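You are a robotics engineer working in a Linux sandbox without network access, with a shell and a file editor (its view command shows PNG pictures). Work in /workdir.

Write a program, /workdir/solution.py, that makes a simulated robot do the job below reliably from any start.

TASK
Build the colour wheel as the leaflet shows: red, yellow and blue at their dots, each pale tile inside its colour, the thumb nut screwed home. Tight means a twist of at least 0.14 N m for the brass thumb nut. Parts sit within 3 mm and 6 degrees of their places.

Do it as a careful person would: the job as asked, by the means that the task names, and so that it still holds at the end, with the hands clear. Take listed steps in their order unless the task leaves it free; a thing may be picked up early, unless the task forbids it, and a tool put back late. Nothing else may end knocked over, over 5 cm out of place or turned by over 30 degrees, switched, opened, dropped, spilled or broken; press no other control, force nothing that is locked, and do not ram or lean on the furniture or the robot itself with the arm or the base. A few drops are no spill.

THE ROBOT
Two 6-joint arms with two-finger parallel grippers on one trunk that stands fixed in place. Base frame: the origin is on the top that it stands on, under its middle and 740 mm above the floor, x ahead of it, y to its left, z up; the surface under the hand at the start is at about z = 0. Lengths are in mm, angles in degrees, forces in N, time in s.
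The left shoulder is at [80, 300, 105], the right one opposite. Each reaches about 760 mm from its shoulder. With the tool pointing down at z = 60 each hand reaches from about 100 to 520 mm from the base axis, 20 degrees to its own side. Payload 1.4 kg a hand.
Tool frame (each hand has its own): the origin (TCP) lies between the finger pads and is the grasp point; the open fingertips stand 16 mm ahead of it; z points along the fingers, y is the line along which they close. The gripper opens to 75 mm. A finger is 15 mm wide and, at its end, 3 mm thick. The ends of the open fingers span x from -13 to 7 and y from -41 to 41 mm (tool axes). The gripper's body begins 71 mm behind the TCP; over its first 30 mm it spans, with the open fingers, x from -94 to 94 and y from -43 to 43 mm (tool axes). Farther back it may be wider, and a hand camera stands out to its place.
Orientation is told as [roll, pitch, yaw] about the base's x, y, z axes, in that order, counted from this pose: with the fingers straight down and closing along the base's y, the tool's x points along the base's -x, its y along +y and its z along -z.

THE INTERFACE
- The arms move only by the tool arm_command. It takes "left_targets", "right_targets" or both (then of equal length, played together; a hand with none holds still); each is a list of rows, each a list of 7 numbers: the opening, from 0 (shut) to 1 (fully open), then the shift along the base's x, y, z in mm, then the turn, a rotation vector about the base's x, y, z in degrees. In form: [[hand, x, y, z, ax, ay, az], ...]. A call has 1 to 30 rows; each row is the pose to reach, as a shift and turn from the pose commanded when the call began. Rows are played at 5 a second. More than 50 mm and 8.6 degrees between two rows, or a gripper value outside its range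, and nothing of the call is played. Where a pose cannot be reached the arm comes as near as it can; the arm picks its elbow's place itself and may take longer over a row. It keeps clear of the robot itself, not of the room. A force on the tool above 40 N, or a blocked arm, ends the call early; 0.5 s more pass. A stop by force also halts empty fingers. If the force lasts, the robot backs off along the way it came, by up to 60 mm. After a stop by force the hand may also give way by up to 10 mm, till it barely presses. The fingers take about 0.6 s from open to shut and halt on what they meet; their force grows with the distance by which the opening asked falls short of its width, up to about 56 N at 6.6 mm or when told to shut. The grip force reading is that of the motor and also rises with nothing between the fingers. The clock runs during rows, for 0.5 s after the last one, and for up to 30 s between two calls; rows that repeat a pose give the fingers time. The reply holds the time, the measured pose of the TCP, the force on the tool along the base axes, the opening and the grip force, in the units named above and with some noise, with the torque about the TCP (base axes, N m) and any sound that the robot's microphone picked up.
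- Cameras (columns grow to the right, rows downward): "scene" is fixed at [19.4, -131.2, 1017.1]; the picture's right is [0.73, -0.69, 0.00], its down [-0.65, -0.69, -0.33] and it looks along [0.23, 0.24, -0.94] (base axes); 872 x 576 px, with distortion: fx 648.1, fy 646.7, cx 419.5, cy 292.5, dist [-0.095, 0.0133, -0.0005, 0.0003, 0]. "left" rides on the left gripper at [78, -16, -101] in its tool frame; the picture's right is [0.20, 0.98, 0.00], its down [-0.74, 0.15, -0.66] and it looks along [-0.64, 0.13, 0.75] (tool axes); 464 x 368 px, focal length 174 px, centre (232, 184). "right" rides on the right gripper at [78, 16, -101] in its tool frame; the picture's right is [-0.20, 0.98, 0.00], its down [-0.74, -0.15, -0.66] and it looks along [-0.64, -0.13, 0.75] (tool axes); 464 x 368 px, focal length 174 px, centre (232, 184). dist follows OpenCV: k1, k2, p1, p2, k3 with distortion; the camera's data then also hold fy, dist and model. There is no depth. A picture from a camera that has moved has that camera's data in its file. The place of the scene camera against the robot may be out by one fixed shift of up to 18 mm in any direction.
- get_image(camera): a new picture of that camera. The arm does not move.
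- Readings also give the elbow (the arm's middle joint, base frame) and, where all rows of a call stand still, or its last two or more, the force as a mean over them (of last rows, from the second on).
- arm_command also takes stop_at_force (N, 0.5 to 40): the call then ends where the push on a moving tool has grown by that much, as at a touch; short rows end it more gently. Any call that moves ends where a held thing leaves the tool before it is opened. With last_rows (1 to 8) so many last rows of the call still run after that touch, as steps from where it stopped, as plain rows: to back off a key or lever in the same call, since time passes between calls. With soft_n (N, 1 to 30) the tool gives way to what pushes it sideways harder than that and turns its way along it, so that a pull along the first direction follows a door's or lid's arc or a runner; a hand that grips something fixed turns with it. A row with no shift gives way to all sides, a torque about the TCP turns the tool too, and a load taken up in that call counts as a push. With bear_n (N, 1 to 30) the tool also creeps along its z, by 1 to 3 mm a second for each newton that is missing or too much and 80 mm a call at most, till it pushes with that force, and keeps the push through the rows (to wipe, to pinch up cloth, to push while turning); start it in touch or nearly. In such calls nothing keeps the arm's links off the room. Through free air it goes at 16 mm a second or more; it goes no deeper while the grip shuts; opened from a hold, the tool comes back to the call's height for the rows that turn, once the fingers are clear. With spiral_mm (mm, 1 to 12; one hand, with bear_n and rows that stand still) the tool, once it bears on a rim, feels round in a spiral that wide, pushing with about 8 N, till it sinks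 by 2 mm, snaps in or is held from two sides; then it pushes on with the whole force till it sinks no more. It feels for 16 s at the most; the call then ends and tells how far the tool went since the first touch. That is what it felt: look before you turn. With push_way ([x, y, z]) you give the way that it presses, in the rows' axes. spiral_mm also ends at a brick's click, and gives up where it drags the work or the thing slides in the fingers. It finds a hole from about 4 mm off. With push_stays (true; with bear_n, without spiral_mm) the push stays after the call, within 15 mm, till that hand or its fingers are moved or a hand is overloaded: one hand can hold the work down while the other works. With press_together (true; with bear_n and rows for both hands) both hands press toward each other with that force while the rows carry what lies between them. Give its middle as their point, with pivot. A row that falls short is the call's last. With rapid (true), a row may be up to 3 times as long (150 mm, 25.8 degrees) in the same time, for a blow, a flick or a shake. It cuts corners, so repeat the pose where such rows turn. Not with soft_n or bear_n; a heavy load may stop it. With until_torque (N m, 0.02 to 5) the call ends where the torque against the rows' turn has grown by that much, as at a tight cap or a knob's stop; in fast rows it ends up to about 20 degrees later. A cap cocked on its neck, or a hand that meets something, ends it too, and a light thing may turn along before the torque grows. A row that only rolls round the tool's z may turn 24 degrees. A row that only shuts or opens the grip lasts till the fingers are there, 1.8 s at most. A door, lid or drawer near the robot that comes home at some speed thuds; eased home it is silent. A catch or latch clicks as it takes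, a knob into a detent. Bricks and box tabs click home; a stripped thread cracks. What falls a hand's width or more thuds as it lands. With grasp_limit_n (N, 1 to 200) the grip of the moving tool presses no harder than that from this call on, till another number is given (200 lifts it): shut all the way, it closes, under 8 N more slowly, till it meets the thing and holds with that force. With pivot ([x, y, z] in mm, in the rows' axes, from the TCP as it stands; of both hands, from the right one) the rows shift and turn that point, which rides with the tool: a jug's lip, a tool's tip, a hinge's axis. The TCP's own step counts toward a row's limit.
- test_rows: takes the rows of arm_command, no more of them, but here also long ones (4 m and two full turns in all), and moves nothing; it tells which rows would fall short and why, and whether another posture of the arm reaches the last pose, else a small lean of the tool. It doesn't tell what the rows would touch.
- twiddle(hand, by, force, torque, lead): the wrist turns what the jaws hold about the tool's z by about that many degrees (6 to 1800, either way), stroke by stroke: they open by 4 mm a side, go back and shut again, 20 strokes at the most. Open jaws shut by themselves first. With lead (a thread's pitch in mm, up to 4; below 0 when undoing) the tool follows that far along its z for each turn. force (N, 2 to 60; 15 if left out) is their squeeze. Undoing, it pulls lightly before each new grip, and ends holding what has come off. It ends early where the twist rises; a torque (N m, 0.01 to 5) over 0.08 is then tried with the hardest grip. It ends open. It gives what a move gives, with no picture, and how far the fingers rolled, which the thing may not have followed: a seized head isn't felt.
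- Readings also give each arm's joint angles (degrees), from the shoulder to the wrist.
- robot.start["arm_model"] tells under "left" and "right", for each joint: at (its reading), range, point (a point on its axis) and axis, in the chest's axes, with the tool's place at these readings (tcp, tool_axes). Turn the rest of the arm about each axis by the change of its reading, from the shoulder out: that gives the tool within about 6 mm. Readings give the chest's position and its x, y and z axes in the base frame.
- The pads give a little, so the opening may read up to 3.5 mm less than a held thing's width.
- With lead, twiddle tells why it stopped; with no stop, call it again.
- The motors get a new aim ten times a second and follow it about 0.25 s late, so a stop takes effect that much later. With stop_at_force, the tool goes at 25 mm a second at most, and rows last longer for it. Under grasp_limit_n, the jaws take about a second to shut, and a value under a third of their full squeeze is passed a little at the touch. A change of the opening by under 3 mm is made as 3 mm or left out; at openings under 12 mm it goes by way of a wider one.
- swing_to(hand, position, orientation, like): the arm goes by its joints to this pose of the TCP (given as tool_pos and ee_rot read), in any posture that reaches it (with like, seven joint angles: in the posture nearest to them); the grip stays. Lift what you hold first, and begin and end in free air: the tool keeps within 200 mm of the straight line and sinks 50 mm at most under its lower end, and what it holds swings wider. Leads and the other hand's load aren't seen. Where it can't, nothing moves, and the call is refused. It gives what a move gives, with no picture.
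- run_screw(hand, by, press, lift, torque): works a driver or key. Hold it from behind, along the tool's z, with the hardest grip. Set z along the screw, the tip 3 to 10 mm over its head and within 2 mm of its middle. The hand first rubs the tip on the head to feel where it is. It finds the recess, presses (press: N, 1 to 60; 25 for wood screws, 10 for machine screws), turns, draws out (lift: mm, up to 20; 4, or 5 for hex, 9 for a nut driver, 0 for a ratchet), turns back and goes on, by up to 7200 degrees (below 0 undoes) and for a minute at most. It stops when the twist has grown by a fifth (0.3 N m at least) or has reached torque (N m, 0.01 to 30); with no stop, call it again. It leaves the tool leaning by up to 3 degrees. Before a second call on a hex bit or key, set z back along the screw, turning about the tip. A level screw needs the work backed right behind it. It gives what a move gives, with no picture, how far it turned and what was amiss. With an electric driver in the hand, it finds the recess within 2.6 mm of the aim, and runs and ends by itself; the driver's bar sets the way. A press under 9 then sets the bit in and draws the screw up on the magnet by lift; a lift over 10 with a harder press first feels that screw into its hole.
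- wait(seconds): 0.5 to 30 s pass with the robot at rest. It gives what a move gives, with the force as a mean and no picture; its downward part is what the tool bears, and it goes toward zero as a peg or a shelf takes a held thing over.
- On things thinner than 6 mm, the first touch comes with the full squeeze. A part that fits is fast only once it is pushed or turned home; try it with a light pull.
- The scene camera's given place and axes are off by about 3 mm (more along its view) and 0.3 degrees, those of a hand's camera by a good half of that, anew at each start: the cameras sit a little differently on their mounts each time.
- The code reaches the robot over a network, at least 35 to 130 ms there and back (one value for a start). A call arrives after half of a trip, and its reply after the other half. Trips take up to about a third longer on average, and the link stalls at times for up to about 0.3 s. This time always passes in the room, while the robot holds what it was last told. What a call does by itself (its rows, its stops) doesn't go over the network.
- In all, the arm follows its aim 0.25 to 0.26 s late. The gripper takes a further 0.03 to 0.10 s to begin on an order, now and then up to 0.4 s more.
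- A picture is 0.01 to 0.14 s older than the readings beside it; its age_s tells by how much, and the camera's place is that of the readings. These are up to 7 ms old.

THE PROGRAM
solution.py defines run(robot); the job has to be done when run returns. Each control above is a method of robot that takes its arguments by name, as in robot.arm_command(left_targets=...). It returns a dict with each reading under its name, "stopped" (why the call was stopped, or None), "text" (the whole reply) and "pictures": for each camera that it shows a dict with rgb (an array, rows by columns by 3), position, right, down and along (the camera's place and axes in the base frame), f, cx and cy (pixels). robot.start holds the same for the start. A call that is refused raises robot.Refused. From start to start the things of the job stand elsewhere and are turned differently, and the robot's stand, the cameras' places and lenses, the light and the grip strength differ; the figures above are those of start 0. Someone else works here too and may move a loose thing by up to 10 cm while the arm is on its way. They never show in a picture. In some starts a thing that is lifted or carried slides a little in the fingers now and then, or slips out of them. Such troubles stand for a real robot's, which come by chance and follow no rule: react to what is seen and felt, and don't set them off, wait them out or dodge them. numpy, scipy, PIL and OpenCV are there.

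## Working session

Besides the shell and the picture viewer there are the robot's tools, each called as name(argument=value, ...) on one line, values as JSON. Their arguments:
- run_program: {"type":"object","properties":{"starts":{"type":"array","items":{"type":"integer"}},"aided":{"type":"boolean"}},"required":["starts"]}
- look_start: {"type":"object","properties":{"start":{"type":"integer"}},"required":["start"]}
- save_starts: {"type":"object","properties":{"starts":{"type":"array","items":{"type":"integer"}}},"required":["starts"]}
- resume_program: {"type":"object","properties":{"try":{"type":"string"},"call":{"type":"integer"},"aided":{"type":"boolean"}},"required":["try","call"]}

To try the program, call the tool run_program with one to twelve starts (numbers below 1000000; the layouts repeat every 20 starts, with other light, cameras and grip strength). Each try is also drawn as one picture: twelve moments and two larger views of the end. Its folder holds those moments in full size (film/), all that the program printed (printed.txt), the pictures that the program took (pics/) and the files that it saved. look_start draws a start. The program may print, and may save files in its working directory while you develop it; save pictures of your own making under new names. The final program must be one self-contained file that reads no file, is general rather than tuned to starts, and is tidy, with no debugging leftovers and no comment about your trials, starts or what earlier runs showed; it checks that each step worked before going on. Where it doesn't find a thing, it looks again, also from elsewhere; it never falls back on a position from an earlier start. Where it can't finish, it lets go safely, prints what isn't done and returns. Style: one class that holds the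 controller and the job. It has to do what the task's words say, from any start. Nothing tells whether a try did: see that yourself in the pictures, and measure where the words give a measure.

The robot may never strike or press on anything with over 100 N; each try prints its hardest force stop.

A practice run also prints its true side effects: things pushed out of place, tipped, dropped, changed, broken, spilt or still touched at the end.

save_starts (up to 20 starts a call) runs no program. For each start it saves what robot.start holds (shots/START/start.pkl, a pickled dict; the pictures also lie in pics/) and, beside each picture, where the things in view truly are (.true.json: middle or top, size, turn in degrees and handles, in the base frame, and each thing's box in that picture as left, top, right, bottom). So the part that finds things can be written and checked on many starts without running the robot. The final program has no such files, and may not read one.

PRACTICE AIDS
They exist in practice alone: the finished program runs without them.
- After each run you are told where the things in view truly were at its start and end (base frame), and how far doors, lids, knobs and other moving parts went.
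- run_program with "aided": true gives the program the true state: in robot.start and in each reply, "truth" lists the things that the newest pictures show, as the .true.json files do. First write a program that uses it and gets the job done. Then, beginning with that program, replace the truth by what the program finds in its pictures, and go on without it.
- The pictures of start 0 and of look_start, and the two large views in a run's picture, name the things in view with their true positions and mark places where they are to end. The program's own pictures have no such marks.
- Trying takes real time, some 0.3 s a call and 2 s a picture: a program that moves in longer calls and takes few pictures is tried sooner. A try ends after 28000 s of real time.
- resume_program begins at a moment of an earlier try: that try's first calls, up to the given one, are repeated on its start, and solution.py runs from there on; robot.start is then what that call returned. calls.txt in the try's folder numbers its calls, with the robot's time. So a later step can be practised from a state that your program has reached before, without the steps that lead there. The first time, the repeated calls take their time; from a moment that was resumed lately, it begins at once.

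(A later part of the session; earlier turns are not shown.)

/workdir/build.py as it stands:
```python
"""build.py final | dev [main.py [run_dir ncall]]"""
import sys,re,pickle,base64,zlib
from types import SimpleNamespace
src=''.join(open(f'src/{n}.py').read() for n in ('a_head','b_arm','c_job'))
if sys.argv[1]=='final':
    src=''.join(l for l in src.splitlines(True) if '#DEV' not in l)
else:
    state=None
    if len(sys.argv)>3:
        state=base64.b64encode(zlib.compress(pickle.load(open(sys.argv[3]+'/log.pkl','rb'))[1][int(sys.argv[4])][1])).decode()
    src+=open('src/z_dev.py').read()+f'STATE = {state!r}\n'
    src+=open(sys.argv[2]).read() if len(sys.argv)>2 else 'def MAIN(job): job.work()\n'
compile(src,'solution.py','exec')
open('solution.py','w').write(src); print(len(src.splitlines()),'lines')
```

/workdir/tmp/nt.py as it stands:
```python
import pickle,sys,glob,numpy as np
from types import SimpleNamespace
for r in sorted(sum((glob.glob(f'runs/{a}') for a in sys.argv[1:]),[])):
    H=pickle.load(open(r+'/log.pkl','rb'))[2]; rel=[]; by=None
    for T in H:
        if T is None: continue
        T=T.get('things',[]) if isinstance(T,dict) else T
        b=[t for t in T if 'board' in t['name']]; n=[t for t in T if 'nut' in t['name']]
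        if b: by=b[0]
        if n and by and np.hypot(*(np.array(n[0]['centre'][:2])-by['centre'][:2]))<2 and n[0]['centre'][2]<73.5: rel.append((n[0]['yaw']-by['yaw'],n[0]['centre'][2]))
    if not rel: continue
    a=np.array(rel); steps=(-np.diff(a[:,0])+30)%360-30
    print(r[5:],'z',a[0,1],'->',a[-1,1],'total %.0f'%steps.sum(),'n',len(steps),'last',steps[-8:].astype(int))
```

run_program(starts=[60205,23,30], aided=true)

```text
start 60205: the program ran to its end; ended at 1137 s after 500 calls; force stops 0; side effects: none; picture: runs/047_start60205/film.png
truly, at the start (base frame, mm): colour wheel board middle [270.0, 17.0, 34.0], turned -91.0 degrees; large red tile middle [313.0, -234.0, 18.0], turned 78.0 degrees; large orange tile middle [404.0, 331.0, 18.0], turned -102.0 degrees; large yellow tile middle [223.0, 331.0, 18.0], turned 80.0 degrees; large green tile middle [194.0, -222.0, 18.0], turned -98.0 degrees; large blue tile middle [310.0, 327.0, 18.0], turned -76.0 degrees; large purple tile middle [392.0, -231.0, 18.0], turned 94.0 degrees; small pale red tile middle [216.0, 211.0, 18.0], turned -60.0 degrees; small pale orange tile middle [259.0, -320.0, 18.0], turned 3.0 degrees; small pale yellow tile middle [329.0, -320.0, 18.0], turned -172.0 degrees; small pale green tile middle [349.0, 214.0, 18.0], turned -110.0 degrees; small pale blue tile middle [189.0, -318.0, 18.0], turned -22.0 degrees; small pale purple tile middle [284.0, 210.0, 18.0], turned 70.0 degrees; wooden spacer middle [418.0, 210.0, 16.0], turned -90.0 degrees; black pointer middle [242.0, -376.0, 11.0], turned -92.0 degrees; brass thumb nut middle [390.0, -361.0, 11.0], turned 88.0 degrees
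truly, at the end (base frame, mm): colour wheel board middle [270.0, 16.0, 34.0], turned -91.0 degrees; large red tile middle [344.0, 15.0, 25.0], turned -91.0 degrees; large orange tile middle [306.0, -49.0, 25.0], turned -151.0 degrees; large yellow tile middle [232.0, -48.0, 25.0], turned 149.0 degrees; large green tile middle [195.0, 17.0, 25.0], turned 89.0 degrees; large blue tile middle [234.0, 81.0, 25.0], turned 29.0 degrees; large purple tile middle [308.0, 80.0, 25.0], turned -31.0 degrees; small pale red tile middle [307.0, 16.0, 25.0], turned -91.0 degrees; small pale orange tile middle [288.0, -16.0, 25.0], turned -151.0 degrees; small pale yellow tile middle [251.0, -16.0, 25.0], turned 149.0 degrees; small pale green tile middle [233.0, 16.0, 25.0], turned 89.0 degrees; small pale blue tile middle [252.0, 48.0, 25.0], turned 29.0 degrees; small pale purple tile middle [289.0, 48.0, 25.0], turned -31.0 degrees; wooden spacer middle [270.0, 16.0, 31.0], turned -122.0 degrees; black pointer middle [270.0, 16.0, 50.0], turned 29.0 degrees; brass thumb nut middle [270.0, 16.0, 65.0], turned -32.0 degrees
The pale blue tile needs another try.
The colour wheel is built and its nut is tight.
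time 1137.2 placed 15

start 23: the program ran to its end; ended at 1232 s after 560 calls; force stops 0; side effects: none; picture: runs/047_start23/film.png
truly, at the start (base frame, mm): colour wheel board middle [335.0, -5.0, 34.0], turned -88.0 degrees; large red tile middle [329.0, -221.0, 18.0], turned -78.0 degrees; large orange tile middle [444.0, 326.0, 18.0], turned -103.0 degrees; large yellow tile middle [263.0, 330.0, 18.0], turned 79.0 degrees; large green tile middle [231.0, -226.0, 18.0], turned -92.0 degrees; large blue tile middle [350.0, 324.0, 18.0], turned -77.0 degrees; large purple tile middle [429.0, -215.0, 18.0], turned 100.0 degrees; small pale red tile middle [254.0, 210.0, 18.0], turned -61.0 degrees; small pale orange tile middle [305.0, -317.0, 18.0], turned 9.0 degrees; small pale yellow tile middle [375.0, -311.0, 18.0], turned -166.0 degrees; small pale green tile middle [387.0, 211.0, 18.0], turned -111.0 degrees; small pale blue tile middle [235.0, -322.0, 18.0], turned -16.0 degrees; small pale purple tile middle [322.0, 207.0, 18.0], turned 69.0 degrees; wooden spacer middle [456.0, 205.0, 16.0], turned -91.0 degrees; black pointer middle [294.0, -375.0, 11.0], turned -86.0 degrees; brass thumb nut middle [439.0, -345.0, 11.0], turned 94.0 degrees
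truly, at the end (base frame, mm): colour wheel board middle [335.0, -6.0, 34.0], turned -88.0 degrees; large red tile middle [410.0, -4.0, 25.0], turned -87.0 degrees; large orange tile middle [375.0, -69.0, 25.0], turned -148.0 degrees; large yellow tile middle [301.0, -72.0, 25.0], turned 152.0 degrees; large green tile middle [261.0, -9.0, 25.0], turned 92.0 degrees; large blue tile middle [296.0, 57.0, 25.0], turned 32.0 degrees; large purple tile middle [370.0, 59.0, 25.0], turned -28.0 degrees; small pale red tile middle [372.0, -4.0, 25.0], turned -88.0 degrees; small pale orange tile middle [355.0, -37.0, 25.0], turned -148.0 degrees; small pale yellow tile middle [318.0, -39.0, 25.0], turned 152.0 degrees; small pale green tile middle [298.0, -7.0, 25.0], turned 92.0 degrees; small pale blue tile middle [315.0, 24.0, 25.0], turned 32.0 degrees; small pale purple tile middle [352.0, 27.0, 25.0], turned -28.0 degrees; wooden spacer middle [335.0, -6.0, 31.0], turned -148.0 degrees; black pointer middle [335.0, -7.0, 50.0], turned -148.0 degrees; brass thumb nut middle [335.0, -6.0, 65.0], turned 157.0 degrees
The pale yellow tile needs another try.
The colour wheel is built and its nut is tight.
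time 1231.5 placed 15

start 30: the program ran to its end; ended at 1222 s after 526 calls; force stops 0; side effects: none; picture: runs/047_start30/film.png
truly, at the start (base frame, mm): colour wheel board middle [313.0, 4.0, 34.0], turned -86.0 degrees; large red tile middle [352.0, -242.0, 18.0], turned -87.0 degrees; large orange tile middle [454.0, 331.0, 18.0], turned -102.0 degrees; large yellow tile middle [273.0, 331.0, 18.0], turned 80.0 degrees; large green tile middle [254.0, -233.0, 18.0], turned -101.0 degrees; large blue tile middle [360.0, 327.0, 18.0], turned -76.0 degrees; large purple tile middle [452.0, -252.0, 18.0], turned 91.0 degrees; small pale red tile middle [266.0, 211.0, 18.0], turned -60.0 degrees; small pale orange tile middle [315.0, -334.0, 18.0], turned 0.0 degrees; small pale yellow tile middle [384.0, -338.0, 18.0], turned -175.0 degrees; small pale green tile middle [399.0, 214.0, 18.0], turned -110.0 degrees; small pale blue tile middle [245.0, -328.0, 18.0], turned -25.0 degrees; small pale purple tile middle [334.0, 210.0, 18.0], turned 70.0 degrees; wooden spacer middle [468.0, 210.0, 16.0], turned -90.0 degrees; black pointer middle [295.0, -390.0, 11.0], turned -95.0 degrees; brass thumb nut middle [443.0, -382.0, 11.0], turned 85.0 degrees
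truly, at the end (base frame, mm): colour wheel board middle [313.0, 4.0, 34.0], turned -87.0 degrees; large red tile middle [387.0, 8.0, 25.0], turned -87.0 degrees; large orange tile middle [353.0, -58.0, 25.0], turned -147.0 degrees; large yellow tile middle [279.0, -62.0, 25.0], turned 153.0 degrees; large green tile middle [238.0, 1.0, 25.0], turned 93.0 degrees; large blue tile middle [273.0, 67.0, 25.0], turned 33.0 degrees; large purple tile middle [346.0, 70.0, 25.0], turned -27.0 degrees; small pale red tile middle [350.0, 7.0, 25.0], turned -87.0 degrees; small pale orange tile middle [333.0, -27.0, 25.0], turned -147.0 degrees; small pale yellow tile middle [296.0, -29.0, 25.0], turned 153.0 degrees; small pale green tile middle [276.0, 2.0, 25.0], turned 93.0 degrees; small pale blue tile middle [292.0, 35.0, 25.0], turned 33.0 degrees; small pale purple tile middle [330.0, 38.0, 25.0], turned -27.0 degrees; wooden spacer middle [313.0, 4.0, 31.0], turned -147.0 degrees; black pointer middle [312.0, 4.0, 50.0], turned 33.0 degrees; brass thumb nut middle [313.0, 4.0, 65.0], turned -35.0 degrees
The pale yellow tile needs another try.
The colour wheel is built and its nut is tight.
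time 1221.9 placed 15
```

```bash
cd /workdir && for r in 60205 23 30; do echo == $r; grep -E "SWAP|SEARCH|colour check pale|PUT BACK|MOVED|NO APPR|BLOCKED|LOST|NOT SEATED|saw pointer|PLAN pale" runs/047_start$r/notes.txt | cut -c1-170; done; python3 tmp/nt.py 'runs/047*' ; python3 tmp/nt.py '047*'; grep -B2 -A22 "PLAN pale blue" runs/047_start60205/notes.txt | cut -c1-200 | head -50
```

```text
== 60205
 122.6 c53 p23   saw pale blue tile 0.88 [185.42 -313.95 6.73] 68.02 [215.49 0.05 1.04 0.00] 0.31 SWAP
 122.6 c53 p23   saw pointer 0.95 [238.54 -376.80 3.54] 178.10 [36.54 0.11 0.57 0.00] 9.87 
 134.3 c57 p25 SEARCH pale orange tile
 207.4 c78 p33   saw pale yellow tile 0.69 [491.23 107.25 4.56] 148.98 [65.71 0.17 0.35 0.00] 4.86 SWAP
 207.4 c78 p33   saw pale yellow tile 0.75 [328.13 -321.92 1.18] -82.08 [215.23 0.04 1.04 0.00] 0.56 SWAP
 462.6 c193 p70 PLAN pale blue tile right cost 0.14 yaw 0.00 lean 0.00 relay False [256.32 53.05]
 474.9 c196 p71 MOVED pale blue tile
 474.9 c196 p71 SEARCH pale blue tile
 480.7 c198 p72 PLAN pale blue tile right cost 0.15 yaw 30.00 lean 0.00 relay False [256.32 53.05]
 516.9 c218 p80 colour check pale blue tile 0.13 0.13
 526.3 c222 p81 PLAN pale yellow tile right cost 0.16 yaw 90.00 lean 0.00 relay False [254.00 -12.67]
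 559.3 c239 p87 colour check pale yellow tile 0.46 0.46
 568.7 c243 p88 PLAN pale red tile left cost 0.10 yaw 30.00 lean 0.00 relay False [307.60 15.75]
 598.2 c258 p93 colour check pale red tile 0.09 0.09
 607.6 c262 p94 PLAN pale purple tile left cost 0.13 yaw -90.00 lean 0.00 relay False [288.63 49.38]
 634.0 c276 p99 colour check pale purple tile 0.16 0.16
 643.4 c280 p100 PLAN pale green tile left cost 0.12 yaw 30.00 lean 0.00 relay False [230.10 17.38]
 672.5 c295 p105 colour check pale green tile 0.19 0.19
 681.7 c299 p106 PLAN pale orange tile right cost 0.34 yaw 15.00 lean 0.00 relay False [291.65 -13.90]
 724.5 c317 p111 colour check pale orange tile 0.19 0.19
== 23
 111.1 c46 p19   saw pointer 0.67 [292.07 -379.95 2.94] 4.91 [35.26 0.16 0.27 0.00] 0.54 
 116.6 c48 p20   saw pointer 0.71 [293.52 -378.63 0.78] 4.83 [2.95 0.07 0.31 0.00] 0.34 
 383.8 c163 p56 PLAN pale blue tile right cost 0.19 yaw 15.00 lean 0.00 relay False [312.01 27.58]
 420.1 c179 p61 colour check pale blue tile 0.11 0.11
 429.5 c183 p62 PLAN pale yellow tile right cost 0.45 yaw -90.00 lean 0.00 relay False [314.87 -38.55]
 466.7 c201 p68 colour check pale yellow tile 11.95 0.20
 466.7 c201 p68 PUT BACK pale yellow tile
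 481.2 c206 p68   saw pale yellow tile 0.98 [374.51 -315.43 1.53] -75.78 [60.00 0.33 1.00 0.00] 0.99 SWAP
 481.2 c206 p68   saw pale orange tile 0.98 [306.42 -320.01 3.24] 99.19 [60.00 0.07 1.00 0.00] 0.20 SWAP
 481.2 c206 p68 PLAN pale yellow tile right cost 0.53 yaw 60.00 lean 0.00 relay False [315.39 -40.16]
 507.1 c220 p73 colour check pale yellow tile 0.50 0.50
 516.5 c224 p74 PLAN pale red tile left cost 0.25 yaw 45.00 lean 0.00 relay False [376.18 -5.72]
 550.4 c241 p80 colour check pale red tile 0.11 0.11
 560.1 c245 p81 PLAN pale purple tile left cost 1.10 yaw -75.00 lean 0.00 relay False [355.46 27.65]
 587.8 c259 p86 colour check pale purple tile 0.41 0.41
 597.5 c263 p87 PLAN pale green tile left cost 0.44 yaw 15.00 lean 0.00 relay False [299.39 -7.55]
 628.3 c278 p92 colour check pale green tile 0.40 0.40
 638.1 c282 p93 PLAN pale orange tile right cost 0.22 yaw 0.00 lean 0.00 relay False [351.95 -36.12]
 681.7 c300 p98 colour check pale orange tile 2.15 2.15
== 30
  80.5 c34 p15 BOARD LOST
 100.0 c43 p18   saw pointer 0.87 [290.65 -392.66 1.60] 173.58 [36.36 0.18 0.49 0.00] 6.45 
 111.5 c47 p20 SEARCH thumb nut
 218.1 c77 p31   saw pointer 0.96 [290.39 -390.55 1.64] 173.52 [7.04 0.09 0.39 0.00] 3.65 
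 498.7 c201 p71 PLAN pale blue tile right cost 0.11 yaw 15.00 lean 0.00 relay False [296.74 35.03]
 543.0 c221 p78 colour check pale blue tile 0.03 0.03
 552.2 c225 p79 PLAN pale yellow tile right cost 0.17 yaw -105.00 lean 0.00 relay False [298.15 -29.20]
 589.2 c243 p85 colour check pale yellow tile 9.55 0.25
 589.2 c243 p85 PUT BACK pale yellow tile
 603.6 c248 p85   saw pale yellow tile 0.92 [383.75 -337.94 4.22] -86.17 [60.00 0.33 1.00 0.00] 0.99 SWAP
 603.6 c248 p85   saw pale orange tile 0.92 [317.86 -332.66 3.36] 87.48 [60.00 0.07 1.00 0.00] 0.25 SWAP
 603.6 c248 p85 PLAN pale yellow tile right cost 0.18 yaw 75.00 lean 0.00 relay False [299.75 -31.02]
 628.9 c262 p90 colour check pale yellow tile 0.81 0.73
 638.1 c266 p91 PLAN pale red tile left cost 0.19 yaw 45.00 lean 0.00 relay False [350.69 3.00]
 668.1 c281 p96 colour check pale red tile 0.30 0.30
 677.5 c285 p97 PLAN pale purple tile left cost 0.52 yaw -75.00 lean 0.00 relay False [329.38 35.63]
 703.7 c299 p102 colour check pale purple tile 0.47 0.47
 713.1 c303 p103 PLAN pale green tile left cost 0.36 yaw 15.00 lean 0.00 relay False [275.57 -0.12]
 743.3 c318 p108 colour check pale green tile 0.24 0.24
 752.5 c322 p109 PLAN pale orange tile right cost 0.20 yaw 0.00 lean 0.00 relay False [338.52 -26.93]
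 795.0 c340 p114 colour check pale orange tile 0.30 0.30
047_start23 z 72.0 -> 65.0 total 2160 n 31 last [74 76 74 76 74 76 44  7]
047_start30 z 72.0 -> 65.0 total 2159 n 13 last [195 195 195 195 195 195 194  15]
047_start60205 z 72.0 -> 65.0 total 2161 n 13 last [196 192 197 191 198 184 194  41]
 462.6 c193 p70 seated large orange tile 0.79 94 [-0.60 0.43 -0.28 -0.00 0.02 0.60] 0.04 
 462.6 c193 p70 CHECKPOINT before pale blue tile
 462.6 c193 p70 PLAN pale blue tile right cost 0.14 yaw 0.00 lean 0.00 relay False [256.32 53.05]
 474.9 c196 p71 refit 0.55 127 [-1.03 -2.65 -1.38] z 5.38 tilt 1.23 [216.42 0.04 1.05 0.00] 0.31
 474.9 c196 p71 MOVED pale blue tile
 474.9 c196 p71   saw pale orange tile 0.76 [258.85 -317.78 2.07] 92.85 [67.08 0.14 1.02 0.00] 1.00 
 474.9 c196 p71 SEARCH pale blue tile
 480.7 c198 p72   saw pale blue tile 0.67 [184.72 -314.82 6.52] 66.79 [216.80 0.04 1.05 0.00] 0.30 
 480.7 c198 p72   saw pale yellow tile 0.85 [324.72 -321.94 3.11] -82.44 [79.96 0.05 1.02 0.00] 0.55 
 480.7 c198 p72   saw pale orange tile 0.82 [255.41 -318.86 1.19] 93.22 [85.37 0.04 1.02 0.00] 1.30 
 480.7 c198 p72   saw thumb nut 0.84 [385.35 -362.77 2.46] -0.00 [43.11 0.72 0.93 0.00] 0.43 
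 480.7 c198 p72 PLAN pale blue tile right cost 0.15 yaw 30.00 lean 0.00 relay False [256.32 53.05]
 487.4 c199 p72 TEXT time_s: 487.4 | left_tool_pos: [325.7, 453.8, 124.2] | left_ee_rot: [1.7, -2.7, 20.8] | left_force: [-0.5, -1.6, -0.5] | left_ft_torque: [0.02, 0.0, 0.03] | left_width: 23.6 | lef
 487.4 c200 p73 refit 0.74 108 [0.44 -3.13 -1.98] z 4.55 tilt 0.89 [202.16 0.07 1.04 0.00] 0.28
 491.1 c201 p73 ease miss [-3.04 -0.75 -2.43 -0.34 0.91 0.69] F [0.20 -0.20 0.40]
 491.1 c202 p74 refit 0.85 89 [0.48 0.54 -0.09] z 4.46 tilt 0.47 [191.43 0.18 1.04 0.00] 0.10
 494.0 c203 p74 ease miss [-1.65 0.34 -1.20 -0.13 0.35 0.61] F [-0.40 0.00 -0.50]
 494.0 c204 p75 refit 0.80 99 [0.04 -0.00 -0.40] z 4.06 tilt 0.86 [194.45 0.11 1.04 0.00] 0.19
 496.8 c205 p75 ease miss [-1.33 -0.07 7.45 -0.08 0.17 0.07] F [-1.20 1.50 10.50]
 499.5 c207 p75 shut 11.60 touched True z 4.50 seen 4.06 off [1.25 -0.59 0.15]
 501.2 c209 p76 grip 0.69 77 change [-1.59 -0.36 -0.09 0.20 0.04 1.75] at [0.77 0.48 25.95] loose 0.77 [-0.37 0.14 28.40] [-1.01 0.57 -2.48] true dz -0.8 tilt 0 at [185.0, -319.0, 43.0] yaw -20.0
 505.7 c211 p77 grip 0.79 77 change [-1.54 -0.34 -0.08 0.08 0.03 0.99] at [0.71 0.48 25.95] loose 0.78 [-0.32 0.21 27.85] [-0.57 -0.48 -1.80] true dz 1.4 tilt 9 at [249.0, 47.0, 104.0] yaw 29.0
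 505.7 c211 p77 board 0.95 270 [273.30 20.65 20.25] [0.42 0.44 -1.46]
 505.7 c211 p77 lineup [10.05 2.32 61.09 -0.59 0.49 -1.24]
 511.2 c213 p77 ease miss [-1.42 -1.05 -1.40 -0.28 0.03 0.47] F [-0.90 -1.70 -0.30]
 511.2 c214 p78 grip 0.82 77 change [-1.92 -0.01 -0.01 -0.06 -0.07 1.52] at [0.88 0.95 25.88] loose 0.82 [0.20 0.55 27.13] [1.11 -0.37 -1.35] true dz 0.9 tilt 9 at [248.0, 50.0, 40.0] yaw 31.0
 511.2 c214 p78 board 0.94 243 [274.37 19.44 20.48] [0.41 0.38 -1.76]
 511.2 c214 p78 lineup [1.84 2.93 -2.17 0.27 0.15 1.21]
 514.0 c215 p78 ease miss [-0.57 -0.01 -1.37 -0.16 0.07 0.09] F [-0.40 -1.30 -1.30]
 514.0 c216 p79 grip 0.84 79 change [-2.13 0.07 0.01 -0.12 0.00 1.98] at [1.02 1.13 25.86] loose 0.81 [-0.67 0.08 29.27] [1.16 0.75 -1.90] true dz 1.1 tilt 9 at [249.0, 51.0, 41.0] yaw 30.0
 514.0 c216 p79 board 0.96 248 [274.79 19.43 20.55] [0.34 0.37 -1.74]
 514.0 c216 p79 lineup [1.77 1.29 -1.30 0.07 0.18 0.51]
 516.9 c217 p79 ease miss [-0.26 -0.74 -1.67 -0.28 0.14 0.08] F [-0.70 -1.10 0.00]
 516.9 c218 p80 grip 0.84 77 change [-1.97 0.04 0.02 -0.05 0.03 1.70] at [0.90 1.02 25.86] loose 0.82 [0.60 0.75 26.51] [1.07 0.26 -1.23] true dz 0.7 tilt 9 at [251.0, 50.0, 40.0] yaw 30.0
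```

```bash
cd /workdir && python3 build.py final && awk 'length>120' solution.py; python3 tmp/unused.py | grep -v nodoc; grep -n -i -E "DEV|self\.note|self\.log|truth|pickle|open\(" solution.py; diff tmp/final_044.py solution.py; cp solution.py tmp/final_048.py
```

```text
1496 lines
unused def __init__
unused arg tool self
unused arg vertical self
unused arg viewpoint self
unused arg fit_errors self
unused arg refit self
36a37
> CLEARLY = 4.0                               # by so much in misfit one colour rules out another
403c404
<     gains = np.array(list(product(*[(1, 1.08, 1.16, 1.24) if level > 248 else (1,) for level in rgb])))
---
>     gains = np.array(list(product(*[1.07 ** np.arange(10) if level > 248 else (1,) for level in rgb])))
405c406
<     return np.c_[colours, (((gains - 1) / 0.2) ** 2).sum(1)]
---
>     return np.c_[colours, (((gains - 1) / 0.7) ** 2).sum(1)]
644,645c645,646
<         if part.tint is None:
<             return (np.maximum(0, value - 0.3) / 0.06) ** 2
---
>         if part.tint is None:                   # black, or grey where it glares
>             return (np.maximum(0, value - 0.3) / 0.09) ** 2 + (saturation * value / 0.06) ** 2
967c968
<         likely = misfits < np.minimum(16, misfits.min(0) + 4)
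---
>         likely = misfits < np.minimum(16, misfits.min(0) + CLEARLY)
972a974,979
>     def mistaken(self, part):
>         """Whether what is taken for a part has by now shown the colour of another loose part."""
>         best = min(colour_misfit(other, part.seen.colours) for other in self.parts
>                    if other.shape is part.shape and not other.placed)
>         return colour_misfit(part, part.seen.colours) > best + CLEARLY
> 
1226a1234,1235
>         if shape is LARGE or shape is SMALL:    # the light on the way may show a tile's colour better
>             self.held.seen.colours = self.held.seen.colours + [colour_of(view, shape, fit.pose)]
1307c1316
<             if part.shape is OVERTURNED or not self.line_up(arm, seat @ entry_of(part)):
---
>             if part.shape is OVERTURNED or not self.line_up(arm, seat @ entry_of(part)) or self.mistaken(part):
1315a1325
>         self.share_out()
```

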